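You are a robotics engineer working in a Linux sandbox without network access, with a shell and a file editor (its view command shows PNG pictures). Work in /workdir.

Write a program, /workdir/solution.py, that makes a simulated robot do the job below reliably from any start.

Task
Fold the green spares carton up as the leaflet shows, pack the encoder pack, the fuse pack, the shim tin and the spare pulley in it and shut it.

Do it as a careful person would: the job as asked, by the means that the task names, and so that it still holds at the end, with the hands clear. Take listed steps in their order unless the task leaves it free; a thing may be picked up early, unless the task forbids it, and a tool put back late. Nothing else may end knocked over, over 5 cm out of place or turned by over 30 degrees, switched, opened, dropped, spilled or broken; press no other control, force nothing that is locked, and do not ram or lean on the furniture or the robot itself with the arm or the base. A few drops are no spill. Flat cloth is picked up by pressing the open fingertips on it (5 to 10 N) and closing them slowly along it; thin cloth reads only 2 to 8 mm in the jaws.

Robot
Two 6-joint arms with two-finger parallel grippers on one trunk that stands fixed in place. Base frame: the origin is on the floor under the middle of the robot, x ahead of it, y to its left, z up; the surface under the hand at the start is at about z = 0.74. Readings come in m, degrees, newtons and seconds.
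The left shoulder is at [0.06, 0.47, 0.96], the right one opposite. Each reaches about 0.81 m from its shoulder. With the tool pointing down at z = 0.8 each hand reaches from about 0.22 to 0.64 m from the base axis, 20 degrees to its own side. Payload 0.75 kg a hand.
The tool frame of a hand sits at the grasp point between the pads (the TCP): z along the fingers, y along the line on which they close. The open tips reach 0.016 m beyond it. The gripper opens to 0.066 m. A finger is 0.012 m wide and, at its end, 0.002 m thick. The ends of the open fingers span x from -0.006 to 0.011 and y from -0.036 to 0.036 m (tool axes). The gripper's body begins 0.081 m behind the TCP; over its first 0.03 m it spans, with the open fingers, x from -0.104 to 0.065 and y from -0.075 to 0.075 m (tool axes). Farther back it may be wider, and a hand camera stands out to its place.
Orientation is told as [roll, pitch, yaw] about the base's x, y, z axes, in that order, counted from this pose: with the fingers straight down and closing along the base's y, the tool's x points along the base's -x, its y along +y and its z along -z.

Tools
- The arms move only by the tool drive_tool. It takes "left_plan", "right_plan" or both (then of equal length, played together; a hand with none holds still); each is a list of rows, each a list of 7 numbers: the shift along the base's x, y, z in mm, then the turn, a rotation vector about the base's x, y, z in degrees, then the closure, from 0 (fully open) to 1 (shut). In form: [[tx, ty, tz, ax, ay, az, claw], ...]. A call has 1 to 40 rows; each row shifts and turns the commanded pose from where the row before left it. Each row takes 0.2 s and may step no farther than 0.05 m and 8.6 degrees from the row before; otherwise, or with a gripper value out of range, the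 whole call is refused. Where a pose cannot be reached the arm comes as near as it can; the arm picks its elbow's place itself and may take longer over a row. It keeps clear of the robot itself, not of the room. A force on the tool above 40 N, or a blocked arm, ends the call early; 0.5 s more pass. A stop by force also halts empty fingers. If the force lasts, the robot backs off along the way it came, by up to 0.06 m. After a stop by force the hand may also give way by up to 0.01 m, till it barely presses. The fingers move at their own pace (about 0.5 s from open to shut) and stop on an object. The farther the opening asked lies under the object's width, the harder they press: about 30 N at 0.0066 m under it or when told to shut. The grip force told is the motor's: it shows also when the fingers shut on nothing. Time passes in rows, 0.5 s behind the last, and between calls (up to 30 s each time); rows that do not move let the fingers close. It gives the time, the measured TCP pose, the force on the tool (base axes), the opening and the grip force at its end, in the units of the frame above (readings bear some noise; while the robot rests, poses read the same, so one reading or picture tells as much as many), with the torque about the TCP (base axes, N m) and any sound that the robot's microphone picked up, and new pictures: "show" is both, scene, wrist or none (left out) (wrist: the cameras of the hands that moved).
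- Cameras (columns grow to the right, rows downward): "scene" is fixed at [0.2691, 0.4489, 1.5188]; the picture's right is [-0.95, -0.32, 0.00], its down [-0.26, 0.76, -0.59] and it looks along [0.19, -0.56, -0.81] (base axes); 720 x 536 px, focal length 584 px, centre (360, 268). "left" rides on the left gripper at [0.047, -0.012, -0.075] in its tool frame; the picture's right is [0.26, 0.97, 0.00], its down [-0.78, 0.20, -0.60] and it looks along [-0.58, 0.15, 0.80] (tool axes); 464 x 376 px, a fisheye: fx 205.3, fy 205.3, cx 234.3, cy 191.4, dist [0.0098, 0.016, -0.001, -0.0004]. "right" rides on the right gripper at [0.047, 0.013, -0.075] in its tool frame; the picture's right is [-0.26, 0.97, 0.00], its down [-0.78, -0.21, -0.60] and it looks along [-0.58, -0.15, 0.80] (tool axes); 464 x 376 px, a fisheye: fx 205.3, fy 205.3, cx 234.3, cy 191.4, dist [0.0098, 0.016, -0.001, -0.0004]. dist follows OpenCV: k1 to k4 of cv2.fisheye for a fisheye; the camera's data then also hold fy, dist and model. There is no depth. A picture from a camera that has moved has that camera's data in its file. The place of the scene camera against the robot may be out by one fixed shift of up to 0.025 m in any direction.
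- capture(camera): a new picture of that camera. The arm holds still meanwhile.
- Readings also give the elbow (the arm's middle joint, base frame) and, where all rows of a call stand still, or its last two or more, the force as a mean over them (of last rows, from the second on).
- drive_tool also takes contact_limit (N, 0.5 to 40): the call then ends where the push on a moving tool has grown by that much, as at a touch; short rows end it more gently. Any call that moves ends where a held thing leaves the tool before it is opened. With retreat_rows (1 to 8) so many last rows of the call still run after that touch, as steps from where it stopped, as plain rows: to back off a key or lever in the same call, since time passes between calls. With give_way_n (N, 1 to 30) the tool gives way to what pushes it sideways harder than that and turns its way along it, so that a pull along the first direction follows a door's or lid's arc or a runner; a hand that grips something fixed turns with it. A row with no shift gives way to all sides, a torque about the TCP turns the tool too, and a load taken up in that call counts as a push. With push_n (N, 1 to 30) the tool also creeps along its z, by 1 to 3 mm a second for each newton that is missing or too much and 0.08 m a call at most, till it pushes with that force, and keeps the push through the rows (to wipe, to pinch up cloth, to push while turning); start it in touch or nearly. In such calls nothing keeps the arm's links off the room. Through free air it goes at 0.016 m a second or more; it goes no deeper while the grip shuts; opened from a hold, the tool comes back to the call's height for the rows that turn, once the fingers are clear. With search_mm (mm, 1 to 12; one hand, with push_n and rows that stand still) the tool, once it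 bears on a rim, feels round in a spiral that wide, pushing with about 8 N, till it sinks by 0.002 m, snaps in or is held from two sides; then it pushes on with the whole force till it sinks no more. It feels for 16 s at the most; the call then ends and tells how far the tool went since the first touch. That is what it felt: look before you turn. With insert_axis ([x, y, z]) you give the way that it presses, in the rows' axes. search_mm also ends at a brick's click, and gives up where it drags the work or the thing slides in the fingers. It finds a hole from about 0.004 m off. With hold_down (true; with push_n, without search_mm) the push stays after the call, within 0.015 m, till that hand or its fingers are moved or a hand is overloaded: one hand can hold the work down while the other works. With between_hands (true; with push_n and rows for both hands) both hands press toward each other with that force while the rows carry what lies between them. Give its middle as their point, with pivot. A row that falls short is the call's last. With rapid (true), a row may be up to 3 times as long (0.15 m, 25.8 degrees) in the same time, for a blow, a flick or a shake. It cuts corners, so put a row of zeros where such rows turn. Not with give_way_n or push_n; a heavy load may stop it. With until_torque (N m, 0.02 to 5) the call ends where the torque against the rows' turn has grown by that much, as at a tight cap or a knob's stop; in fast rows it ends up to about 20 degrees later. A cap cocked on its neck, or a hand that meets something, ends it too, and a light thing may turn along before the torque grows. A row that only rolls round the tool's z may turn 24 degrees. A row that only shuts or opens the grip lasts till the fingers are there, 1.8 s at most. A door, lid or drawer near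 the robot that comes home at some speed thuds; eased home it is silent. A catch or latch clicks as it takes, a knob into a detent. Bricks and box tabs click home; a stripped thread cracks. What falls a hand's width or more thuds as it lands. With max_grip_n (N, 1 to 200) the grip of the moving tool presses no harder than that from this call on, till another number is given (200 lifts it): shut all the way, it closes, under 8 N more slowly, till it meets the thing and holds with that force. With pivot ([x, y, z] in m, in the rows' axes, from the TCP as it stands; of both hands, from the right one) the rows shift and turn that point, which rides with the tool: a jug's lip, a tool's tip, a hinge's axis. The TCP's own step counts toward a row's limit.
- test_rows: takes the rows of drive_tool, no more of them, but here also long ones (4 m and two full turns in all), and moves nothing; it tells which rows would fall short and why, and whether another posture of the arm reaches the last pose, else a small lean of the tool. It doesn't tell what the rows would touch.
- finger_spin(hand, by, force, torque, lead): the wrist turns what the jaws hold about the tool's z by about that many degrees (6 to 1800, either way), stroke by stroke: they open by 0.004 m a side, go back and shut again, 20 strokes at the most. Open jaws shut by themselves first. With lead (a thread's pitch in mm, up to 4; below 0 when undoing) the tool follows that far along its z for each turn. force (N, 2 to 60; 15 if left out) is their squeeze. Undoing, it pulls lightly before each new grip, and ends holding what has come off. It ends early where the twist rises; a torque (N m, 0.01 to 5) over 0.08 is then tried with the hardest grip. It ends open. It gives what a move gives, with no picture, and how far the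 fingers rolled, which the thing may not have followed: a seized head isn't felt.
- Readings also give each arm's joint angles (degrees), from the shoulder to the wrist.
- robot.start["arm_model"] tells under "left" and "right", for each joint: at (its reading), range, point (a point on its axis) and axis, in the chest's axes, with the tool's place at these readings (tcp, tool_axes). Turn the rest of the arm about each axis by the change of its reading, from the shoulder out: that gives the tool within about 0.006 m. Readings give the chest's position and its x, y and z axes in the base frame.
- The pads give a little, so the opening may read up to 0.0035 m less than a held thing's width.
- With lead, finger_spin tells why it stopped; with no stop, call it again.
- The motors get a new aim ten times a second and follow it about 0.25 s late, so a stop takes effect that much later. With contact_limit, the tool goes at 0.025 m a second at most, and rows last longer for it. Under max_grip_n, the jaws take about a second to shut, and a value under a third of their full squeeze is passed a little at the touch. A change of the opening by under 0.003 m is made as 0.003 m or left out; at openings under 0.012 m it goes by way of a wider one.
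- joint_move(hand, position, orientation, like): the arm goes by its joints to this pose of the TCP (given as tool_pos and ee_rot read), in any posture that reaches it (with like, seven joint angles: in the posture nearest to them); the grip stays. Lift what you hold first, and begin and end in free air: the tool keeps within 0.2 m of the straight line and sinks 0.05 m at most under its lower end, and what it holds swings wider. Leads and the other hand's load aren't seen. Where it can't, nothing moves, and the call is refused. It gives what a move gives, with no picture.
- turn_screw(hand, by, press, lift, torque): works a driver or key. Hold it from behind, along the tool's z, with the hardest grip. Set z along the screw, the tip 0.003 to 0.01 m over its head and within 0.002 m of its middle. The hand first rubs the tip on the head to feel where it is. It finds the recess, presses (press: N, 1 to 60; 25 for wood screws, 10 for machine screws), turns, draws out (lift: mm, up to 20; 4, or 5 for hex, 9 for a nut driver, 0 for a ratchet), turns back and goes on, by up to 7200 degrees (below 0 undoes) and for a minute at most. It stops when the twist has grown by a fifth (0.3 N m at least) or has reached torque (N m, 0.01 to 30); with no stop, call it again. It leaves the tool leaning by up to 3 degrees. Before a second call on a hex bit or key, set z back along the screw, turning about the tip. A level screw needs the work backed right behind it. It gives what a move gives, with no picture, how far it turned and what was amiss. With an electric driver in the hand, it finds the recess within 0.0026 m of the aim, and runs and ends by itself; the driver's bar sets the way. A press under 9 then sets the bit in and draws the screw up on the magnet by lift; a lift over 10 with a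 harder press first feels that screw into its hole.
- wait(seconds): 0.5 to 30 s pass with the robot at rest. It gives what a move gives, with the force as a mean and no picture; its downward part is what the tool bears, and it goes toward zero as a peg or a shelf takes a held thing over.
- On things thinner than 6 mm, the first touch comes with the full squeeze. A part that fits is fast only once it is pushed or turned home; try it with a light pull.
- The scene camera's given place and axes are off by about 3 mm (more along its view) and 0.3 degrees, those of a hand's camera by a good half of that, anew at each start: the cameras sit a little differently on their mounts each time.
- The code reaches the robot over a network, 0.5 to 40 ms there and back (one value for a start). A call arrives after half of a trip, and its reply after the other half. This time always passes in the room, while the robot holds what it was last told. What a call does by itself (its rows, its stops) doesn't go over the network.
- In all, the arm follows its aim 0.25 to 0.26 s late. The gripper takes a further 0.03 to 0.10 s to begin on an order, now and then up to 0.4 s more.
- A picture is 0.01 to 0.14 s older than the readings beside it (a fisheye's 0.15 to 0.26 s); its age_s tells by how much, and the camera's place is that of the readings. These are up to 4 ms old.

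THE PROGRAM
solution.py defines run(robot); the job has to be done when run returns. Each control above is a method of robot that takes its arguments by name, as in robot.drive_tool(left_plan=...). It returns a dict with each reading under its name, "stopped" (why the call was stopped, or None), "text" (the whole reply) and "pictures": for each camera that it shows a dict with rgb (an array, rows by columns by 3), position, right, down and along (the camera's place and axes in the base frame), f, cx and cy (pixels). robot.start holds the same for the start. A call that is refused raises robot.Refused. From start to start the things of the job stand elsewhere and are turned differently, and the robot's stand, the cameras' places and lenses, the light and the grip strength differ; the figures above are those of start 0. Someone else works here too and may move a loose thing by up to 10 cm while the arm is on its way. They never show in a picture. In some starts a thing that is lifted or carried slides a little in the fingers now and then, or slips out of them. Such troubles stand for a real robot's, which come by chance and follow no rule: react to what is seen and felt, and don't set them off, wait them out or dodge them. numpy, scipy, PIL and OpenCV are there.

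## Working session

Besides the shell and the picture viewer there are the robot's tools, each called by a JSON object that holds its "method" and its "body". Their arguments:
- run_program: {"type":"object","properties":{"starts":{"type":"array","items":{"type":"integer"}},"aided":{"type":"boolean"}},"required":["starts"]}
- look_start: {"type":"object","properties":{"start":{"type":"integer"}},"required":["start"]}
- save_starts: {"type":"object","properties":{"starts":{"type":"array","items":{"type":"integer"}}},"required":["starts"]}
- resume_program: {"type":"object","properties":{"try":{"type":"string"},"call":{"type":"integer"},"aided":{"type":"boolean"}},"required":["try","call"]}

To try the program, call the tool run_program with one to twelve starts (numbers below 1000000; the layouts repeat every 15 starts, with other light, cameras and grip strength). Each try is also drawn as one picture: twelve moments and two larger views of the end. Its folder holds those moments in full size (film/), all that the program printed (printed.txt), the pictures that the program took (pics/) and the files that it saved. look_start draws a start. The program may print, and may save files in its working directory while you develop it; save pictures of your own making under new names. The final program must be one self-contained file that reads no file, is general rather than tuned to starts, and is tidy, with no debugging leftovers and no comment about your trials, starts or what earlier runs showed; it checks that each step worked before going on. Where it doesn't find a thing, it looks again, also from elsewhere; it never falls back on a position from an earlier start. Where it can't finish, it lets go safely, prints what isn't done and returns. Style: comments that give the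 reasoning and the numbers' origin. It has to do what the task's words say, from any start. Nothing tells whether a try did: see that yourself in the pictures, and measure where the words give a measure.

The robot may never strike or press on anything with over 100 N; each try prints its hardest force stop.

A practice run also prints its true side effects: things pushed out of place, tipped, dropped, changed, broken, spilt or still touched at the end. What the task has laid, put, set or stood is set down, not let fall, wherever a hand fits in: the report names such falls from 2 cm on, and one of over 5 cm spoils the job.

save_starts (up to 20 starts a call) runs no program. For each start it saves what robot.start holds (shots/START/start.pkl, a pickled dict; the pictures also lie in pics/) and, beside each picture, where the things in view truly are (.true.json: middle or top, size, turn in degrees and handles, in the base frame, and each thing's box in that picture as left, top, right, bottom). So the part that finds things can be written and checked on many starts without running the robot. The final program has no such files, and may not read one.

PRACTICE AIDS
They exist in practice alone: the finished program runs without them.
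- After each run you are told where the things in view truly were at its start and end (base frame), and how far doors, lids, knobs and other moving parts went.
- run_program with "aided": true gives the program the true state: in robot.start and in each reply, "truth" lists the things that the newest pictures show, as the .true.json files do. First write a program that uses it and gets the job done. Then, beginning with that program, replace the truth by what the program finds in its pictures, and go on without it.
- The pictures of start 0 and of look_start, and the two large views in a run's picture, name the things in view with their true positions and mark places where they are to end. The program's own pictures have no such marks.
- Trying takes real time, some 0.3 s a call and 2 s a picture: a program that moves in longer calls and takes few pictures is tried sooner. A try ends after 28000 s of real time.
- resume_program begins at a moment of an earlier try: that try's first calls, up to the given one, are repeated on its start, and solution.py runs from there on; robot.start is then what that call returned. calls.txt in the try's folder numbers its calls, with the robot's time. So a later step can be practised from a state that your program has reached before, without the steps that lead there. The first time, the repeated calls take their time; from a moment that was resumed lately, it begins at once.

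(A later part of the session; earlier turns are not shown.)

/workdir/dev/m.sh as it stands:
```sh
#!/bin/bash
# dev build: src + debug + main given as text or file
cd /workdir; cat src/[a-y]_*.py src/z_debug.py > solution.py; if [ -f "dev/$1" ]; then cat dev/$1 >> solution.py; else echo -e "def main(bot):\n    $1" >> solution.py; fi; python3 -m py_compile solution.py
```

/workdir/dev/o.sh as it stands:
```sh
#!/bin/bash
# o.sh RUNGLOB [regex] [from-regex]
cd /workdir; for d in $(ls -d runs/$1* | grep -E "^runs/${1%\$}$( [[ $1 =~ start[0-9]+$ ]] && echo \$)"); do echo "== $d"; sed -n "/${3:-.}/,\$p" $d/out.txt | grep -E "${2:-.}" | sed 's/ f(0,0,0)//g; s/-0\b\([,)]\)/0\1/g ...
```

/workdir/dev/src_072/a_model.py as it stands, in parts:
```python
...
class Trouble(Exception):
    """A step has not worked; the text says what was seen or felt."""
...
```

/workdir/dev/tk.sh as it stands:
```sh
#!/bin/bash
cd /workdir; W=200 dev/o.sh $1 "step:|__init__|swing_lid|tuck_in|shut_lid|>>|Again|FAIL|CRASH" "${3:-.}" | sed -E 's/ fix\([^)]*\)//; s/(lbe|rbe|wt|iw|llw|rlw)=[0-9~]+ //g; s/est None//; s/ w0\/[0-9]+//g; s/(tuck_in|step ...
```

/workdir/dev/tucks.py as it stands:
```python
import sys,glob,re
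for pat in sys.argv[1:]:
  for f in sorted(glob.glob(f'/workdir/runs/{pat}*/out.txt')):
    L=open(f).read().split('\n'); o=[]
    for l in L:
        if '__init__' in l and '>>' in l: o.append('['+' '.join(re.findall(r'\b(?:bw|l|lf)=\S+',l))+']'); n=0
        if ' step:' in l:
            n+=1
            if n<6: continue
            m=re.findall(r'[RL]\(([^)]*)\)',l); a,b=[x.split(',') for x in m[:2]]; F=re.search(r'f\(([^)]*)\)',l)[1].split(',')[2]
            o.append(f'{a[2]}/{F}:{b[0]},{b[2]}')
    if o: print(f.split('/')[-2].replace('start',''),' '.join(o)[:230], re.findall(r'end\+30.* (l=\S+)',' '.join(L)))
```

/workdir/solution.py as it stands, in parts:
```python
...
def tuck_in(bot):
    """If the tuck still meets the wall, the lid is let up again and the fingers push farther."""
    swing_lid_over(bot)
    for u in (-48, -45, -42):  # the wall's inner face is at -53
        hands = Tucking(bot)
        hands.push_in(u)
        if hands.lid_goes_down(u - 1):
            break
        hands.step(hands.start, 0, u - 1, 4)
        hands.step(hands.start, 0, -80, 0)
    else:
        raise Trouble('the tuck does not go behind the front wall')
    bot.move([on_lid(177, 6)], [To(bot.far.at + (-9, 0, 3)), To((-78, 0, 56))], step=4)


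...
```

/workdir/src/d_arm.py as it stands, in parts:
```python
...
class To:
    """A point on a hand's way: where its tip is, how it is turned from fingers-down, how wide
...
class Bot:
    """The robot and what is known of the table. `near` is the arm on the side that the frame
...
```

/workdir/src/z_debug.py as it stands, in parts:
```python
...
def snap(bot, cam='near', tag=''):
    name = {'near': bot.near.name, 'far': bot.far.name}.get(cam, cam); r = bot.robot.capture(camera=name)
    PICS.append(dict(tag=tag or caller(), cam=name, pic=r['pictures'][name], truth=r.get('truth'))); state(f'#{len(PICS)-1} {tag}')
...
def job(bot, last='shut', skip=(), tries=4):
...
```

```bash
cd /workdir; W=170 dev/o.sh 083 ">>|prise_up|Again|NOW|NEAR|STOP|MARK|END|FAIL" | head -50
```

```text
== runs/083_start7
   >> #0 hover:1315 l m0.90 fix(-2.4,-2.4,-1.8,0.9,-2.1,-1.3) true (396,38,0) est (0.2,-2.6,0.0)  
[85] prise_up:1435 R(-1,145,21) e(-1.1,-0.9,-1.4) F(-5,4,4) w66/0 
   >> #1 prise_up:1435 r m0.85 fix(3.2,-2.5,2.1,1.1,-0.8,-0.3) true (396,38,0) est (0.0,-2.4,0.1)  
[87] prise_up:1437 R(-1,145,23) e(-1.0,-0.7,0.7) F(-7,7,2) w66/0 
   >> #2 prise_up:1437 r m0.92 fix(-1.0,-1.8,1.9,0.7,0.4,0.3) true (396,38,0) est (0.2,-2.3,0.1)  
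[92] prise_up:1440 R(0,143,8) e(0.1,-0.3,0.5) F(-5,6,3) w66/0 
[93] prise_up:1441 R(1,142,2) e(1.2,3.7,3.1) f(0,0,-1) F(-10,12,11) w66/0 
[94] prise_up:1453 R(1,135,2) e(1.1,-0.3,2.1) f(1,-9,-3) F(-6,16,8) w66/1 
[98] prise_up:1454 R(2,107,108) e(1.9,-1.8,-0.1) f(1,-8,-3) F(-2,11,-1) w66/1 
[106] prise_up:1458 R(0,148,52) e(0.4,-0.5,-0.8) F(9,-8,-4) w66/0 
[108] prise_up:1460 R(-1,146,12) e(-0.9,-0.4,-0.4) F(-3,3,4) w66/0 
[112] prise_up:1461 R(0,69,141) e(-0.4,1.5,-3.2) f(0,-1,1) F(0,1,-6) w66/1 
[121] prise_up:1463 R(-1,122,6) e(-0.7,-1.2,-0.5) F(2,-1,2) w66/0 
   >> #3 fold_side:1487 r m0.90 fix(1.1,-1.8,2.3,1.0,-0.6,0.2) true (396,40,0) est (-0.3,-2.6,0.2)  ls=16 rs=114 llw=6~0
   >> #4 fold_side:1494 r m0.91 fix(1.8,-1.0,2.2,1.1,-0.9,-0.1) true (393,38,0) est (0.4,-1.0,0.4)  ls=16 rs=96 rfe=-45 rbe=-45 llw=6~0
MARK side1 call 93 t 160.2
   >> #5 hover:1315 r m0.87 fix(1.7,0.2,1.1,0.8,-0.1,0.2) true (391,34,0) est (0.7,0.1,0.3)  ls=16 rs=82 rfe=-38 rbe=-43 llw=6~0
   >> #6 fold_side:1477 l m0.83 fix(-2.6,-0.5,-3.8,1.4,-1.7,-1.2) true (391,34,0) est (2.0,-2.7,-0.0)  ls=16 rs=82 rfe=-38 rbe=-43 llw=6~0
   >> #7 fold_side:1487 l m0.94 fix(-2.3,-1.7,-3.6,1.4,-2.0,-1.2) true (391,34,0) est (2.6,-2.0,-0.1)  ls=116 rs=82 rfe=-38 rbe=-43 llw=6~0
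   >> #8 fold_side:1494 l m0.95 fix(-1.4,-1.0,-4.0,1.2,-2.1,-0.9) true (391,34,0) est (1.4,-2.7,-0.3)  ls=96 rs=82 lfe=-44 rfe=-38 lbe=-44 rbe=-43 llw=6~0
MARK side2 call 120 t 210.0
END t=210 calls=120 pics=9 real=144 cpu=4 from 23:30:57
```

```bash
cd /workdir; cat > dev/x1.py <<'E'
_mv = Bot.move; CUT = [10]
def _mv2(s, near=(), far=(), **o):
    if len(near) == 12 and CUT:
        _mv(s, near[:CUT.pop(0)], far, **o); _mv(s, [To(s.near.at + (0, 12, 12))]); snap(s, 'near'); raise Trouble('forced')
    else: _mv(s, near, far, **o)
Bot.move = _mv2
def main(bot):
    job(bot, last='side1')
E
dev/m.sh x1.py
```

```text
(no output)
```

{"method": "resume_program", "body": {"try": "082_start7", "call": 51, "aided": true}}

```text
start 7: the program ran to its end; ended at 197 s after 67 calls; force stops 0; side effects: kit box is still touched; picture: runs/084_start7/film.png
truly, at the start (base frame, m): green spares carton middle [0.378, 0.119, 0.741], turned -90.0 degrees; encoder pack middle [0.292, 0.309, 0.749], turned -34.0 degrees; green spares carton inside top [0.38, 0.119, 0.743], turned -90.0 degrees; fuse pack middle [0.341, -0.165, 0.749], turned 42.0 degrees; shim tin middle [0.561, -0.067, 0.749], turned 93.0 degrees; spare pulley middle [0.551, 0.32, 0.748], turned 26.0 degrees; green spares carton right side middle [0.379, 0.006, 0.741], turned to 0.0 degrees (shut 90.0, open 0.0); green spares carton right front ear middle [0.293, 0.005, 0.741], turned to -0.0 degrees (shut 90.0, open 0.0); green spares carton right back ear middle [0.461, 0.006, 0.741], turned to 0.0 degrees (shut 90.0, open 0.0); green spares carton front wall middle [0.295, 0.118, 0.741], turned to -0.0 degrees (shut 90.0, open 0.0); green spares carton left side middle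 [0.377, 0.232, 0.741], turned to 0.0 degrees (shut 90.0, open 0.0); yellow tray middle [0.405, 0.42, 0.752], turned -180.0 degrees; scrap tray middle [0.505, -0.22, 0.754], turned -90.0 degrees; green spares carton wall top middle [0.27, 0.118, 0.741], turned to -0.0 degrees (shut 90.0, open 0.0); green spares carton left back ear middle [0.46, 0.232, 0.741], turned to 0.0 degrees (shut 90.0, open 0.0); green spares carton inner wall middle [0.245, 0.118, 0.741], turned to 0.0 degrees (shut 90.0, open 0.0)
truly, at the end (base frame, m): green spares carton middle [0.39, 0.036, 0.741], turned -89.0 degrees; encoder pack middle [0.292, 0.309, 0.749], turned -34.0 degrees; green spares carton inside top [0.392, 0.036, 0.743], turned -89.0 degrees; fuse pack middle [0.339, -0.228, 0.749], turned -2.0 degrees; shim tin middle [0.42, -0.23, 0.749], turned 93.0 degrees; spare pulley middle [0.551, 0.32, 0.748], turned 26.0 degrees; green spares carton right side middle [0.391, -0.059, 0.763], turned to 81.8 degrees (shut 90.0, open 0.0); green spares carton front wall middle [0.307, 0.035, 0.742], turned to 0.6 degrees (shut 90.0, open 0.0); green spares carton back wall middle [0.473, 0.037, 0.741], turned to 0.0 degrees (shut 90.0, open 0.0); green spares carton left side middle [0.389, 0.148, 0.747], turned to 15.6 degrees (shut 90.0, open 0.0); green spares carton right back ear middle [0.467, -0.074, 0.76], turned to -42.4 degrees (shut 90.0, open 0.0); green spares carton right front ear middle [0.311, -0.076, 0.76], turned to -37.4 degrees (shut 90.0, open 0.0); green spares carton wall top middle [0.282, 0.035, 0.742], turned to -0.0 degrees (shut 90.0, open 0.0); green spares carton left back ear middle [0.471, 0.149, 0.747], turned to 0.1 degrees (shut 90.0, open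 0.0); green spares carton left front ear middle [0.303, 0.147, 0.747], turned to 0.1 degrees (shut 90.0, open 0.0); green spares carton inner wall middle [0.257, 0.034, 0.742], turned to -0.0 degrees (shut 90.0, open 0.0)
truly, parts that move: green spares carton right side turns from 90 (shut) to 0 (open) degrees: 0 at the start, 0 to 160.4 on the way, 81.8 at the end; green spares carton right front ear turns from 90 (shut) to 0 (open) degrees: -0 at the start, -77.8 to 0.1 on the way, -37.4 at the end; green spares carton right back ear turns from 90 (shut) to 0 (open) degrees: 0 at the start, -77.7 to 0.1 on the way, -42.4 at the end; green spares carton front wall turns from 90 (shut) to 0 (open) degrees: -0 at the start, -0 to 1.9 on the way, 0.6 at the end; green spares carton left side turns from 90 (shut) to 0 (open) degrees: 0 at the start, 0 to 40.9 on the way, 15.6 at the end; green spares carton wall top turns from 90 (shut) to 0 (open) degrees: -0 at the start, -0 to -0 on the way, -0 at the end; green spares carton left back ear turns from 90 (shut) to 0 (open) degrees: 0 at the start, 0 to 0.1 on the way, 0.1 at the end; green spares carton inner wall turns from 90 (shut) to 0 (open) degrees: 0 at the start, 0 to 0 on the way, -0 at the end
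```

```bash
cd /workdir; W=170 dev/o.sh 084 ">>|_mv2:.*f\(|Again|NOW|NEAR|STOP|MARK|END|FAIL" | head -50; dev/m.sh "SNAP.add('tuck'); job(bot)"
```

```text
== runs/084_start7
[78] _mv2:2333 R(-1,208,150) e(-1.4,-0.5,-0.1) F(1,-1,-3) w66/0 L(-1,-191,151) e(-0.1,0.7,0.8) F(-5,-1,-2) w66/0 
[82] _mv2:2333 L(2,-103,36) e(2.4,0.6,0.8) F(-3,-2,4) w66/0 
   >> #0 hover:1315 l m0.90 fix(-2.4,-2.4,-1.8,1.0,-2.1,-1.3) true (396,38,0) est (0.1,-2.4,0.0)  
[83] _mv2:2333 L(-1,-104,33) e(-1.2,-0.5,-1.8) F(6,4,-4) w66/0 
[85] _mv2:2333 R(-1,145,21) e(-1.4,-0.7,-1.0) F(-4,3,4) w66/0 
   >> #1 prise_up:1435 r m0.84 fix(2.8,-2.6,2.1,1.0,-0.6,-0.3) true (396,38,0) est (-0.0,-2.2,0.1)  
[87] _mv2:2333 R(0,146,23) e(-0.3,-0.4,1.0) F(-8,8,2) w66/0 
   >> #2 prise_up:1437 r m0.92 fix(-0.9,-1.5,2.0,0.7,0.4,0.3) true (396,38,0) est (0.1,-2.2,0.2)  
[88] _mv2:2333 L(-3,-105,11) e(-3.1,-0.7,-1.1) F(-4,-2,4) w66/0 
[90] _mv2:2333 L(-2,-103,11) e(-1.7,0.7,-0.9) F(-5,-3,4) w66/0 
[91] _mv2:2333 L(-1,-104,6) e(-0.8,-0.2,2.9) f(0,0,-6) F(-9,-7,18) w66/0 
[92] _mv2:2333 L(-1,-104,6) e(0.0,-0.0,0.1) f(0,0,-14) F(4,3,14) w66/0 
[93] _mv2:2333 R(1,141,8) e(0.8,-2.1,1.3) F(0,-2,3) w66/0 
[94] _mv2:2333 R(0,142,7) e(0.3,-1.4,0.1) F(2,-1,4) w66/0 
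[96] _mv2:2333 R(1,142,2) e(0.8,3.7,3.0) f(0,0,-1) F(-11,13,12) w66/0 
[97] _mv2:2333 R(1,134,2) e(0.9,-1.1,2.1) f(1,-9,-3) F(-6,16,7) w66/0 
[100] _mv2:2332 R(2,118,80) e(1.6,-3.3,0.6) f(1,-9,-2) F(2,6,-4) w66/1 
[101] _mv2:2332 R(2,131,90) e(-0.0,0.5,-1.5) F(9,-8,-3) w66/0 
   >> #3  true (397,40,0) est None  
Again Trying to fold the right side up: forced fold_side:1473 prise_up:1454 _mv2:2332
[102] _mv2:2333 R(1,131,91) e(-0.2,0.1,0.9) F(-1,1,0) w66/0 L(0,-107,6) e(-0.1,0.1,0.1) F(-1,-1,1) w66/0 
[105] _mv2:2333 R(1,142,159) e(-0.9,-0.7,-1.2) F(0,-1,-5) w66/0 
[107] _mv2:2333 L(-1,-142,66) e(-0.5,-0.8,-0.7) F(7,3,-6) w66/0 
[112] _mv2:2333 L(350,190,239) e(-0.4,0.1,-0.6) F(-7,5,-3) w66/0 R(348,-191,241) e(-1.9,-1.2,1.5) F(4,4,0) w66/0 
[115] _mv2:2333 R(-3,217,149) e(0.1,0.1,-1.0) F(0,-1,4) w66/0 L(-4,-185,150) e(-0.4,-1.8,-0.4) F(1,-1,4) w66/0 
[119] _mv2:2333 L(0,-102,35) e(0.3,1.6,0.3) F(-2,-2,4) w66/0 
   >> #6 hover:1315 l m0.91 fix(-1.9,-0.4,-2.1,0.7,-2.4,-1.1) true (397,40,0) est (1.3,-1.0,0.1)  ls=3~9
[120] _mv2:2333 L(0,-109,33) e(0.1,-0.8,-0.2) F(1,1,3) w66/0 
[122] _mv2:2333 R(-1,146,21) e(-1.0,-0.2,-0.6) F(-6,5,4) w66/0 
   >> #7 prise_up:1435 r m0.84 fix(3.7,-2.2,3.1,1.5,-0.4,-0.3) true (397,40,0) est (1.1,-0.9,0.0)  ls=3~7
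[124] _mv2:2333 R(-2,145,23) e(-1.6,-1.0,0.7) F(-8,9,2) w66/0 
   >> #8 prise_up:1437 r m0.92 fix(0.3,-0.6,2.2,0.9,0.6,0.2) true (397,40,0) est (1.2,-0.9,0.0)  ls=3
[125] _mv2:2333 L(-1,-105,12) e(-1.1,-1.4,-0.1) F(-4,-4,4) w66/0 
[126] _mv2:2333 L(0,-105,5) e(-0.2,-0.8,2.5) f(0,0,-6) F(-7,-8,18) w66/0 
[128] _mv2:2333 L(0,-105,6) e(0.1,0.1,0.1) f(0,0,-14) F(2,2,13) w66/0 
[129] _mv2:2333 R(0,144,7) e(0.3,1.2,0.2) F(-6,6,2) w66/0 
[130] _mv2:2333 R(2,143,2) e(1.8,4.9,3.2) f(0,0,-1) F(-9,12,12) w66/0 
[131] _mv2:2333 R(1,134,2) e(0.9,-1.3,2.2) f(1,-9,-3) F(-7,17,9) w66/0 
[136] _mv2:2333 R(-1,104,109) e(-0.8,-4.8,0.8) f(1,-8,-3) F(-3,11,-1) w66/1 
[143] _mv2:2333 R(1,148,51) e(0.5,-0.3,-1.6) F(9,-9,-3) w66/0 
[145] _mv2:2333 R(0,146,11) e(-0.2,-0.4,-1.3) F(-3,3,3) w66/0 
[150] _mv2:2333 R(0,69,141) e(0.1,1.5,-3.4) f(0,-1,1) F(0,3,-6) w66/0 
[158] _mv2:2333 R(-1,123,6) e(-0.8,-0.5,-0.3) F(1,0,3) w66/0 
[160] _mv2:2333 L(-1,-106,13) e(-0.1,-0.0,-1.7) F(5,4,-7) w66/0 
[161] _mv2:2333 L(-1,-117,49) e(-0.1,-0.9,-1.1) F(6,4,-6) w66/0 
[163] _mv2:2333 L(0,-16,35) e(0.2,-0.8,0.3) F(-5,-6,3) w66/0 
[164] _mv2:2333 L(0,-15,35) e(0.1,-0.1,0.3) F(-5,-4,3) w66/0 
[165] _mv2:2333 L(0,-15,13) e(-0.4,-0.0,0.8) F(-4,-5,4) w66/0 
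[166] _mv2:2333 L(1,-15,5) e(0.6,-0.3,2.1) f(0,0,-6) F(-5,-5,13) w66/0 
```

{"method": "resume_program", "body": {"try": "082_start11", "call": 550, "aided": true}}

```text
start 11: the program ran to its end; ended at 1044 s after 59 calls; force stops 0; side effects: none; picture: runs/085_start11/film.png
truly, at the start (base frame, m): green spares carton middle [0.357, 0.089, 0.741], turned -98.0 degrees; encoder pack middle [0.456, 0.271, 0.749], turned -116.0 degrees; green spares carton inside top [0.359, 0.088, 0.743], turned -98.0 degrees; fuse pack middle [0.31, -0.125, 0.749], turned 5.0 degrees; shim tin middle [0.336, -0.244, 0.749], turned 46.0 degrees; spare pulley middle [0.311, 0.277, 0.748], turned 69.0 degrees; green spares carton right side middle [0.341, -0.023, 0.741], turned to 0.0 degrees (shut 90.0, open 0.0); green spares carton right back ear middle [0.422, -0.035, 0.741], turned to 0.0 degrees (shut 90.0, open 0.0); green spares carton right front ear middle [0.256, -0.011, 0.741], turned to -0.0 degrees (shut 90.0, open 0.0); green spares carton left side middle [0.373, 0.201, 0.741], turned to 0.0 degrees (shut 90.0, open 0.0); green spares carton right lid wing middle [0.504, -0.037, 0.741], turned to 0.0 degrees (shut 90.0, open 0.0); green spares carton left back ear middle [0.455, 0.188, 0.741], turned to 0.0 degrees (shut 90.0, open 0.0); green spares carton left front ear middle [0.289, 0.213, 0.741], turned to -0.0 degrees (shut 90.0, open 0.0); yellow tray middle [0.405, 0.37, 0.752], turned -180.0 degrees; green spares carton back wall middle [0.439, 0.077, 0.741], turned to -0.0 degrees (shut 90.0, open 0.0); green spares carton front wall middle [0.275, 0.101, 0.741], turned to -0.0 degrees (shut 90.0, open 0.0)
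truly, at the end (base frame, m): green spares carton inside top [0.387, -0.029, 0.743], turned -1.0 degrees; green spares carton wall top middle [0.386, -0.089, 0.785], turned to 83.8 degrees (shut 90.0, open 0.0); green spares carton front wall middle [0.385, -0.093, 0.763], turned to 89.3 degrees (shut 90.0, open 0.0); green spares carton inner wall middle [0.386, -0.085, 0.764], turned to 95.2 degrees (shut 90.0, open 0.0); green spares carton lid flap middle [0.386, -0.081, 0.761], turned to 83.6 degrees (shut 90.0, open 0.0); scrap tray middle [0.505, -0.27, 0.754], turned -90.0 degrees; green spares carton lid middle [0.387, -0.024, 0.781], turned to 95.9 degrees (shut 90.0, open 0.0); green spares carton back wall middle [0.389, 0.032, 0.763], turned to 87.4 degrees (shut 90.0, open 0.0); yellow tray middle [0.405, 0.37, 0.752], turned -180.0 degrees; green wheel middle [0.455, -0.43, 0.901], turned -90.0 degrees; roller spacer middle [0.455, -0.43, 0.882], turned -90.0 degrees; roller spacer middle [0.455, -0.43, 0.92], turned -90.0 degrees; roller bearing middle [0.455, -0.43, 0.937], turned -90.0 degrees; orange wheel middle [0.455, -0.43, 0.863], turned -90.0 degrees; roller spacer middle [0.455, -0.43, 0.845], turned -90.0 degrees; green spares carton right side middle [0.479, -0.033, 0.763], turned to 89.8 degrees (shut 90.0, open 0.0)
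truly, parts that move: green spares carton right side turns from 90 (shut) to 0 (open) degrees: 0 at the start, 0 to 160.6 on the way, 89.8 at the end; green spares carton right back ear turns from 90 (shut) to 0 (open) degrees: 0 at the start, -77.6 to 163 on the way, 89.7 at the end; green spares carton right front ear turns from 90 (shut) to 0 (open) degrees: -0 at the start, -77.6 to 141.6 on the way, 89.5 at the end; green spares carton left side turns from 90 (shut) to 0 (open) degrees: 0 at the start, 0 to 160 on the way, 91.2 at the end; green spares carton right lid wing turns from 90 (shut) to 0 (open) degrees: 0 at the start, 0 to 172 on the way, 102.3 at the end; green spares carton left back ear turns from 90 (shut) to 0 (open) degrees: 0 at the start, -76.3 to 158.4 on the way, 89.6 at the end; green spares carton left front ear turns from 90 (shut) to 0 (open) degrees: -0 at the start, -76.4 to 142.8 on the way, 89.6 at the end; green spares carton back wall turns from 90 (shut) to 0 (open) degrees: -0 at the start, -0.1 to 90.8 on the way, 87.4 at the end
```

```bash
cd /workdir; W=200 dev/o.sh 085 ">>|step:|Again|STOP|MARK|END|FAIL" | sed 's/ !!NEAR.*//; s/ fix([^)]*)//; s/ lbe=.*iw=[0-9~]*//' | head -50; python3 dev/tucks.py 085
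```

```text
== runs/085_start11
   >> #0 get_behind_lid:1959 l m0.64* true (385,-27,90) est (-8.4,5.9,0.3)  bw=50 l=22 llw=100 rlw=103 lf=65~61
   >> #1 swing_lid_over:1993 r m0.78 true (385,-27,90) est (-7.8,5.3,0.2)  bw=50 l=22 llw=100 rlw=103 lf=65~61
   >> #2 swing_lid_over:1993 r m0.85 true (385,-27,90) est (0.3,-1.5,-1.3)  bw=50 l=22 llw=100 rlw=103 lf=65~62
   >> #3 __init__:2019 r m0.86 true (386,-27,89) est (2.3,-0.4,0.4)  bw=91 l=58 llw=100 rlw=103 lf=65
[974] step:2032 L(13,3,76) e(-0.2,1.7,-1.7) f(0,1,-2) F(5,5,4) w0/16 R(-70,-1,79) e(0.1,-1.2,0.5) F(-6,6,0) w0/16 
   >> #4 (0,0,0) (0,0,0) 148 true (387,-28,89) est None  bw=91 l=58 llw=100 rlw=103 lf=65
[975] step:2032 L(13,3,76) e(-0.4,1.6,-1.8) f(-1,1,-2) F(6,4,3) w0/16 R(-66,0,77) e(-0.9,0.1,-0.4) f(0,1,0) F(-7,6,1) w0/16 
   >> #5 (0,0,0) (-1,1,0) 148 true (387,-28,89) est None  bw=91 l=58 llw=100 rlw=103 lf=66
[976] step:2032 L(12,3,76) e(-0.7,1.5,-1.9) f(-2,1,-2) F(9,4,5) w0/15 R(-61,0,71) e(-1.0,0.2,-1.2) f(3,0,0) F(-9,6,1) w0/15 
   >> #6 (0,0,0) (0,0,0) 148 true (387,-28,89) est None  bw=91 l=58 llw=100 rlw=103 lf=79
[977] step:2032 L(11,3,78) e(-2.2,1.2,-0.3) f(-3,1,-2) F(9,5,5) w0/15 R(-52,0,68) e(1.1,-0.2,0.1) f(5,0,0) F(-9,5,1) w0/16 
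   >> #7 (0,0,0) (1,0,0) 146 true (387,-30,89) est None  bw=91 l=56 llw=100 rlw=103 lf=99
[978] step:2032 L(11,2,78) e(-2.4,1.2,-0.1) f(-3,1,-2) F(7,4,5) w0/15 R(-48,0,66) e(-0.2,-0.2,-0.9) f(4,0,0) F(-9,6,0) w0/15 
   >> #8 (0,0,0) (0,0,0) 146 true (387,-31,89) est None  bw=91 l=56 llw=100 rlw=103 lf=106
[979] step:2032 L(11,2,78) e(-2.4,1.2,-0.1) f(-3,0,-2) F(8,4,4) w0/16 R(-48,0,67) e(-0.0,0.1,-0.4) f(4,0,0) F(-5,-1,-4) w0/16 
   >> #9 (0,0,0) (0,0,0) 146 true (387,-31,89) est None  bw=91 l=56 llw=100 rlw=103 lf=106
[980] step:2032 L(10,2,78) e(-1.0,1.0,3.0) f(-3,0,-2) F(10,7,7) w0/16 R(-47,0,66) e(1.7,0.4,1.9) f(4,0,0) F(-2,-3,3) w0/16
   >> #10 (0,-1,0) (0,0,0) 146 true (387,-31,89) est None  bw=91 l=57 llw=100 rlw=103 lf=109
[980] step:2032 L(9,3,76) e(-1.9,1.3,1.7) f(-3,0,-6) F(6,4,10) w0/16 R(-49,1,63) e(0.4,0.7,-0.0) f(4,0,0) F(-1,-2,0) w0/16
   >> #11 (1,-1,0) (0,0,0) 148 true (387,-32,89) est None  bw=91 l=58 llw=100 rlw=103 lf=109
[981] step:2032 L(11,3,67) e(0.7,1.5,-6.3) f(-2,0,-10) F(5,4,6) w0/16 R(-48,2,60) e(1.0,1.9,0.1) f(4,0,0) F(-4,0,2) w0/15
   >> #12 (0,-1,0) (0,0,0) 158 true (387,-31,89) est None  bw=85 l=74 llw=100 rlw=103 lf=108
[982] step:2032 L(9,3,57) e(3.0,2.1,-7.0) f(-3,0,-10) F(10,6,12) w0/15 R(-50,2,49) e(-1.4,1.8,-3.9) f(4,0,0) F(-6,0,0) w0/16
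   >> #13 (0,0,0) (0,0,0) 168 true (387,-30,89) est None  bw=86 l=83 llw=100 rlw=102 lf=103
[983] step:2032 L(7,3,49) e(3.1,1.9,-5.4) f(-3,0,-10) F(11,6,15) w0/16 R(-53,2,47) e(-2.1,1.7,-5.6) f(4,0,0) F(1,-9,-2) w0/15
   >> #14 (0,0,0) (0,0,0) 176 true (387,-30,89) est None  bw=87 l=91 llw=100 rlw=102 lf=95
   >> #15 shut_lid:2082 r m0.91 true (387,-31,89) est (3.4,-1.4,-1.2)  bw=87 l=96 llw=100 rlw=102 lf=84~90
MARK shut call 605 t 1011.6
   >> #16 end true (387,-31,89) est None  bw=87 l=96 llw=100 rlw=102 lf=84
   >> #17 end+30 true (387,-31,89) est None  bw=87 l=96 llw=100 rlw=102 lf=84
END t=1044 calls=609 pics=18 real=99 cpu=3 from 23:51:47
085_11 [bw=91 l=58 lf=65] 78/-2:-48,67 78/-2:-47,66 76/-6:-49,63 67/-10:-48,60 57/-10:-50,49 49/-10:-53,47 ['l=96']
```

```bash
cd /workdir; dev/m.sh "SNAP.add('tuck'); job(bot)"; sed -i 's/for u in (-48, -45, -42):/for u in (-57, -48, -42):/' solution.py
```

```text
(no output)
```

{"method": "resume_program", "body": {"try": "082_start11", "call": 550, "aided": true}}

```text
start 11: the program ran to its end; ended at 1044 s after 59 calls; force stops 0; side effects: none; picture: runs/086_start11/film.png
truly, at the start (base frame, m): green spares carton middle [0.357, 0.089, 0.741], turned -98.0 degrees; encoder pack middle [0.456, 0.271, 0.749], turned -116.0 degrees; green spares carton inside top [0.359, 0.088, 0.743], turned -98.0 degrees; fuse pack middle [0.31, -0.125, 0.749], turned 5.0 degrees; shim tin middle [0.336, -0.244, 0.749], turned 46.0 degrees; spare pulley middle [0.311, 0.277, 0.748], turned 69.0 degrees; green spares carton right side middle [0.341, -0.023, 0.741], turned to 0.0 degrees (shut 90.0, open 0.0); green spares carton right back ear middle [0.422, -0.035, 0.741], turned to 0.0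 degrees (shut 90.0, open 0.0); green spares carton right front ear middle [0.256, -0.011, 0.741], turned to -0.0 degrees (shut 90.0, open 0.0); green spares carton left side middle [0.373, 0.201, 0.741], turned to 0.0 degrees (shut 90.0, open 0.0); green spares carton right lid wing middle [0.504, -0.037, 0.741], turned to 0.0 degrees (shut 90.0, open 0.0); green spares carton left back ear middle [0.455, 0.188, 0.741], turned to 0.0 degrees (shut 90.0, open 0.0); green spares carton left front ear middle [0.289, 0.213, 0.741], turned to -0.0 degrees (shut 90.0, open 0.0); yellow tray middle [0.405, 0.37, 0.752], turned -180.0 degrees; green spares carton back wall middle [0.439, 0.077, 0.741], turned to -0.0 degrees (shut 90.0, open 0.0); green spares carton front wall middle [0.275, 0.101, 0.741], turned to -0.0 degrees (shut 90.0, open 0.0)
truly, at the end (base frame, m): green spares carton inside top [0.386, -0.03, 0.743], turned -2.0 degrees; green spares carton wall top middle [0.384, -0.09, 0.785], turned to 83.9 degrees (shut 90.0, open 0.0); green spares carton front wall middle [0.384, -0.094, 0.763], turned to 89.3 degrees (shut 90.0, open 0.0); green spares carton inner wall middle [0.384, -0.086, 0.764], turned to 95.1 degrees (shut 90.0, open 0.0); green spares carton lid flap middle [0.385, -0.082, 0.763], turned to 85.1 degrees (shut 90.0, open 0.0); scrap tray middle [0.505, -0.27, 0.754], turned -90.0 degrees; green spares carton lid middle [0.386, -0.025, 0.782], turned to 94.5 degrees (shut 90.0, open 0.0); green spares carton back wall middle [0.388, 0.031, 0.763], turned to 87.5 degrees (shut 90.0, open 0.0); yellow tray middle [0.405, 0.37, 0.752], turned -180.0 degrees; green wheel middle [0.455, -0.43, 0.901], turned -90.0 degrees; roller spacer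 middle [0.455, -0.43, 0.882], turned -90.0 degrees; roller spacer middle [0.455, -0.43, 0.92], turned -90.0 degrees; orange wheel middle [0.455, -0.43, 0.863], turned -90.0 degrees; roller bearing middle [0.455, -0.43, 0.937], turned -90.0 degrees; roller spacer middle [0.455, -0.43, 0.845], turned -90.0 degrees; green spares carton right side middle [0.478, -0.034, 0.763], turned to 89.9 degrees (shut 90.0, open 0.0)
truly, parts that move: green spares carton right side turns from 90 (shut) to 0 (open) degrees: 0 at the start, 0 to 89.9 on the way, 89.9 at the end; green spares carton right back ear turns from 90 (shut) to 0 (open) degrees: 0 at the start, 0 to 95.9 on the way, 95.9 at the end; green spares carton right front ear turns from 90 (shut) to 0 (open) degrees: -0 at the start, -0 to -0 on the way, -0 at the end; green spares carton left side turns from 90 (shut) to 0 (open) degrees: 0 at the start, 0 to 91.2 on the way, 91.2 at the end; green spares carton right lid wing turns from 90 (shut) to 0 (open) degrees: 0 at the start, 0 to 0 on the way, 0 at the end; green spares carton left back ear turns from 90 (shut) to 0 (open) degrees: 0 at the start, 0 to 92.2 on the way, 91.4 at the end; green spares carton left front ear turns from 90 (shut) to 0 (open) degrees: -0 at the start, -0 to -0 on the way, -0 at the end; green spares carton back wall turns from 90 (shut) to 0 (open) degrees: -0 at the start, -0 to 90.7 on the way, 87.5 at the end
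```

```bash
cd /workdir; W=200 dev/o.sh 086 ">>|Again|STOP|MARK|END|FAIL" | sed 's/ !!NEAR.*//; s/ fix([^)]*)//; s/ lbe=.*iw=[0-9~]*//; s/ est None//' | tail -n +9 | head -50; python3 dev/tucks.py 086
```

```text
   >> #7 (0,0,0) (0,1,0) 148 true (385,-29,89)  bw=91 l=58 llw=100 rlw=103 lf=84
   >> #8 (1,-1,0) (-1,1,0) 147 true (385,-30,89)  bw=91 l=57 llw=100 rlw=103 lf=91
   >> #9 (1,-1,0) (0,0,0) 147 true (385,-30,89)  bw=91 l=57 llw=100 rlw=103 lf=92
   >> #10 (1,-1,0) (0,0,0) 147 true (386,-31,88)  bw=91 l=57 llw=100 rlw=103 lf=96
   >> #11 (1,-2,0) (0,0,0) 149 true (386,-32,88)  bw=91 l=59 llw=100 rlw=103 lf=95
   >> #12 (1,-1,0) (0,0,0) 161 true (386,-31,88)  bw=87 l=75 llw=100 rlw=103 lf=93
   >> #13 (1,-1,0) (0,0,0) 174 true (385,-31,88)  bw=87 l=88 llw=100 rlw=103 lf=90
   >> #14 (1,-1,0) (0,0,0) 182 true (386,-31,88)  bw=91 l=93 llw=100 rlw=103 lf=88
   >> #15 shut_lid:2082 r m0.91 true (386,-32,88) est (3.4,-1.0,-0.4)  bw=88 l=94 llw=100 rlw=103 lf=85~90
MARK shut call 605 t 1011.2
   >> #16 end true (386,-32,88)  bw=88 l=94 llw=100 rlw=103 lf=85
   >> #17 end+30 true (386,-32,88)  bw=88 l=94 llw=100 rlw=103 lf=85
END t=1044 calls=609 pics=18 real=97 cpu=3 from 23:58:40
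086_11 [bw=91 l=59 lf=65] 77/-2:-57,69 77/-2:-57,68 76/-6:-57,65 64/-10:-57,61 52/-10:-57,52 44/-10:-56,56 ['l=94']
```

```bash
cd /workdir; dev/m.sh "SNAP.add('tuck'); job(bot)"; sed -i 's/for u in (-48, -45, -42):/for u in (-63, -48, -42):/' solution.py
```

```text
(no output)
```

{"method": "resume_program", "body": {"try": "082_start11", "call": 550, "aided": true}}

```text
start 11: the program ran to its end; ended at 1064 s after 98 calls; force stops 0; side effects: none; picture: runs/087_start11/film.png
truly, at the start (base frame, m): green spares carton middle [0.357, 0.089, 0.741], turned -98.0 degrees; encoder pack middle [0.456, 0.271, 0.749], turned -116.0 degrees; green spares carton inside top [0.359, 0.088, 0.743], turned -98.0 degrees; fuse pack middle [0.31, -0.125, 0.749], turned 5.0 degrees; shim tin middle [0.336, -0.244, 0.749], turned 46.0 degrees; spare pulley middle [0.311, 0.277, 0.748], turned 69.0 degrees; green spares carton right side middle [0.341, -0.023, 0.741], turned to 0.0 degrees (shut 90.0, open 0.0); green spares carton right back ear middle [0.422, -0.035, 0.741], turned to 0.0 degrees (shut 90.0, open 0.0); green spares carton right front ear middle [0.256, -0.011, 0.741], turned to -0.0 degrees (shut 90.0, open 0.0); green spares carton left side middle [0.373, 0.201, 0.741], turned to 0.0 degrees (shut 90.0, open 0.0); green spares carton right lid wing middle [0.504, -0.037, 0.741], turned to 0.0 degrees (shut 90.0, open 0.0); green spares carton left back ear middle [0.455, 0.188, 0.741], turned to 0.0 degrees (shut 90.0, open 0.0); green spares carton left front ear middle [0.289, 0.213, 0.741], turned to -0.0 degrees (shut 90.0, open 0.0); yellow tray middle [0.405, 0.37, 0.752], turned -180.0 degrees; green spares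 carton back wall middle [0.439, 0.077, 0.741], turned to -0.0 degrees (shut 90.0, open 0.0); green spares carton front wall middle [0.275, 0.101, 0.741], turned to -0.0 degrees (shut 90.0, open 0.0)
truly, at the end (base frame, m): green spares carton inside top [0.387, -0.025, 0.743], turned -1.0 degrees; green spares carton wall top middle [0.386, -0.085, 0.785], turned to 83.9 degrees (shut 90.0, open 0.0); green spares carton front wall middle [0.386, -0.088, 0.763], turned to 89.3 degrees (shut 90.0, open 0.0); green spares carton inner wall middle [0.386, -0.081, 0.764], turned to 95.1 degrees (shut 90.0, open 0.0); green spares carton lid flap middle [0.386, -0.077, 0.766], turned to 85.9 degrees (shut 90.0, open 0.0); scrap tray middle [0.505, -0.27, 0.754], turned -90.0 degrees; green spares carton back wall middle [0.387, 0.036, 0.763], turned to 87.2 degrees (shut 90.0, open 0.0); green wheel middle [0.455, -0.43, 0.901], turned -90.0 degrees; roller spacer middle [0.455, -0.43, 0.882], turned -90.0 degrees; roller spacer middle [0.455, -0.43, 0.92], turned -90.0 degrees; green spares carton lid middle [0.387, -0.019, 0.784], turned to 93.6 degrees (shut 90.0, open 0.0); yellow tray middle [0.405, 0.37, 0.752], turned -180.0 degrees; roller bearing middle [0.455, -0.43, 0.937], turned -90.0 degrees; orange wheel middle [0.455, -0.43, 0.863], turned -90.0 degrees; roller spacer middle [0.455, -0.43, 0.845], turned -90.0 degrees; green wheel middle [0.455, -0.43, 0.826], turned -90.0 degrees
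truly, parts that move: green spares carton right side turns from 90 (shut) to 0 (open) degrees: 0 at the start, 0 to 89.5 on the way, 89.5 at the end; green spares carton right back ear turns from 90 (shut) to 0 (open) degrees: 0 at the start, 0 to 95.9 on the way, 95.9 at the end; green spares carton right front ear turns from 90 (shut) to 0 (open) degrees: -0 at the start, -0 to -0 on the way, -0 at the end; green spares carton left side turns from 90 (shut) to 0 (open) degrees: 0 at the start, 0 to 91.2 on the way, 91.2 at the end; green spares carton right lid wing turns from 90 (shut) to 0 (open) degrees: 0 at the start, 0 to 0 on the way, 0 at the end; green spares carton left back ear turns from 90 (shut) to 0 (open) degrees: 0 at the start, 0 to 92.1 on the way, 89.5 at the end; green spares carton left front ear turns from 90 (shut) to 0 (open) degrees: -0 at the start, -0 to -0 on the way, -0 at the end; green spares carton back wall turns from 90 (shut) to 0 (open) degrees: -0 at the start, -0 to 90.7 on the way, 87.2 at the end
```

```bash
cd /workdir; W=200 dev/o.sh 087 ">>|Again|STOP|MARK|END|FAIL" | sed 's/ !!NEAR.*//; s/ fix([^)]*)//; s/ lbe=.*iw=[0-9~]*//; s/ est None//' | tail -n +11 | head -50; python3 dev/tucks.py 087
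```

```text
   >> #9 (1,-1,0) (-1,0,0) 147 true (386,-33,88)  bw=91 l=56 llw=100 rlw=103 lf=86
   >> #10 (1,-2,0) (-1,0,0) 147 true (386,-33,88)  bw=91 l=57 llw=100 rlw=103 lf=86
   >> #11 (1,-2,0) (-1,0,0) 148 true (386,-34,88)  bw=90 l=59 llw=100 rlw=103 lf=84
   >> #12 (1,-2,0) (-1,0,0) 152 true (386,-34,88)  bw=86 l=67 llw=100 rlw=103 lf=76
   >> #13 (1,-2,0) (-1,0,0) 156 true (386,-34,88)  bw=84 l=73 llw=100 rlw=103 lf=78
   >> #14 (1,-2,0) (-1,0,0) 161 true (386,-33,88)  bw=85 l=77 llw=100 rlw=103 lf=79
   >> #15 (2,-2,0) (-1,0,0) 161 true (387,-33,89)  bw=89 l=73 llw=100 rlw=103 lf=86
   >> #16 (2,-2,0) (-1,0,0) 162 true (387,-33,89)  bw=91 l=71 llw=100 rlw=103 lf=88
   >> #17 (2,-2,0) (-1,0,0) 152 true (386,-28,88)  bw=85 l=76 llw=100 rlw=103 lf=81
   >> #18 (1,-1,0) (-1,0,0) 151 true (386,-28,88)  bw=83 l=68 llw=100 rlw=103 lf=66
   >> #19 __init__:2019 r m0.85 true (386,-28,88) est (1.8,2.9,-0.1)  bw=83~90 l=68~60 llw=100 rlw=103 lf=66~69
   >> #20 (0,0,0) (0,0,0) 149 true (386,-28,88)  bw=83 l=67 llw=100 rlw=103 lf=66
   >> #21 (0,0,0) (-1,1,0) 149 true (386,-28,88)  bw=83 l=67 llw=100 rlw=103 lf=66
   >> #22 (0,0,0) (0,0,0) 149 true (387,-28,89)  bw=83 l=67 llw=100 rlw=103 lf=78
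   >> #23 (0,0,0) (0,0,0) 148 true (387,-28,89)  bw=84 l=66 llw=100 rlw=103 lf=92
   >> #24 (0,0,0) (0,-1,0) 148 true (387,-28,89)  bw=84 l=66 llw=100 rlw=103 lf=101
   >> #25 (0,0,0) (0,-1,0) 147 true (387,-28,89)  bw=84 l=64 llw=100 rlw=103 lf=102
   >> #26 (0,0,0) (-1,-1,0) 147 true (389,-30,89)  bw=86 l=63 llw=100 rlw=103 lf=105
   >> #27 (0,0,0) (-1,-1,0) 147 true (389,-30,89)  bw=86 l=63 llw=100 rlw=103 lf=104
   >> #28 (0,0,0) (-1,-1,0) 150 true (389,-30,89)  bw=84 l=68 llw=100 rlw=103 lf=102
   >> #29 (0,0,0) (-1,-1,0) 156 true (389,-29,89)  bw=84 l=74 llw=100 rlw=103 lf=104
   >> #30 (0,0,0) (-1,-1,0) 166 true (387,-27,89)  bw=86 l=83 llw=100 rlw=103 lf=103
   >> #31 (0,0,0) (-1,-1,0) 173 true (387,-26,89)  bw=87 l=88 llw=99 rlw=103 lf=102
   >> #32 (0,0,0) (-1,-1,0) 174 true (387,-27,89)  bw=90 l=85 llw=99 rlw=103 lf=94
   >> #33 (0,0,0) (-1,-1,0) 174 true (387,-27,89)  bw=91 l=85 llw=99 rlw=103 lf=94
   >> #34 shut_lid:2082 r m0.91 true (386,-26,89) est (3.9,-2.7,-0.8)  bw=87 l=94 llw=99 rlw=103 lf=86~90
MARK shut call 644 t 1031.7
   >> #35 end true (386,-26,89)  bw=87 l=94 llw=99 rlw=103 lf=86
   >> #36 end+30 true (386,-26,89)  bw=87 l=94 llw=99 rlw=103 lf=86
END t=1064 calls=648 pics=37 real=136 cpu=3 from 00:00:59
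087_11 [bw=91 l=60 lf=65] 78/-2:-62,72 78/-2:-63,71 77/-6:-64,70 73/-10:-66,65 69/-10:-66,55 65/-10:-67,50 64/-10:-66,51 64/-14:-66,51 73/-2:-60,58 74/-2:-82,71 [bw=83~90 l=68~60 lf=66~69] 76/-2:-47,64 77/-2:-49,63 76/-6:-49,62 73/-10:-5 ['l=94']
```

```bash
cd /workdir; ls; wc -l src/*.py; cat dev/m.sh; awk 'length>120 {print FILENAME": "FNR": "length}' src/[a-y]_*.py | wc -l
```

```text
__pycache__
dev
pics
runs
shots
solution.py
src
start0
   211 src/a_model.py
   280 src/b_vision.py
   170 src/c_items.py
   389 src/d_arm.py
   339 src/e_table.py
   287 src/f_front.py
   197 src/g_back.py
   213 src/h_shut.py
    81 src/i_run.py
   161 src/z_debug.py
  2328 total
#!/bin/bash
# dev build: src + debug + main given as text or file
cd /workdir; cat src/[a-y]_*.py src/z_debug.py > solution.py; if [ -f "dev/$1" ]; then cat dev/$1 >> solution.py; else echo -e "def main(bot):\n    $1" >> solution.py; fi; python3 -m py_compile solution.py
6
```

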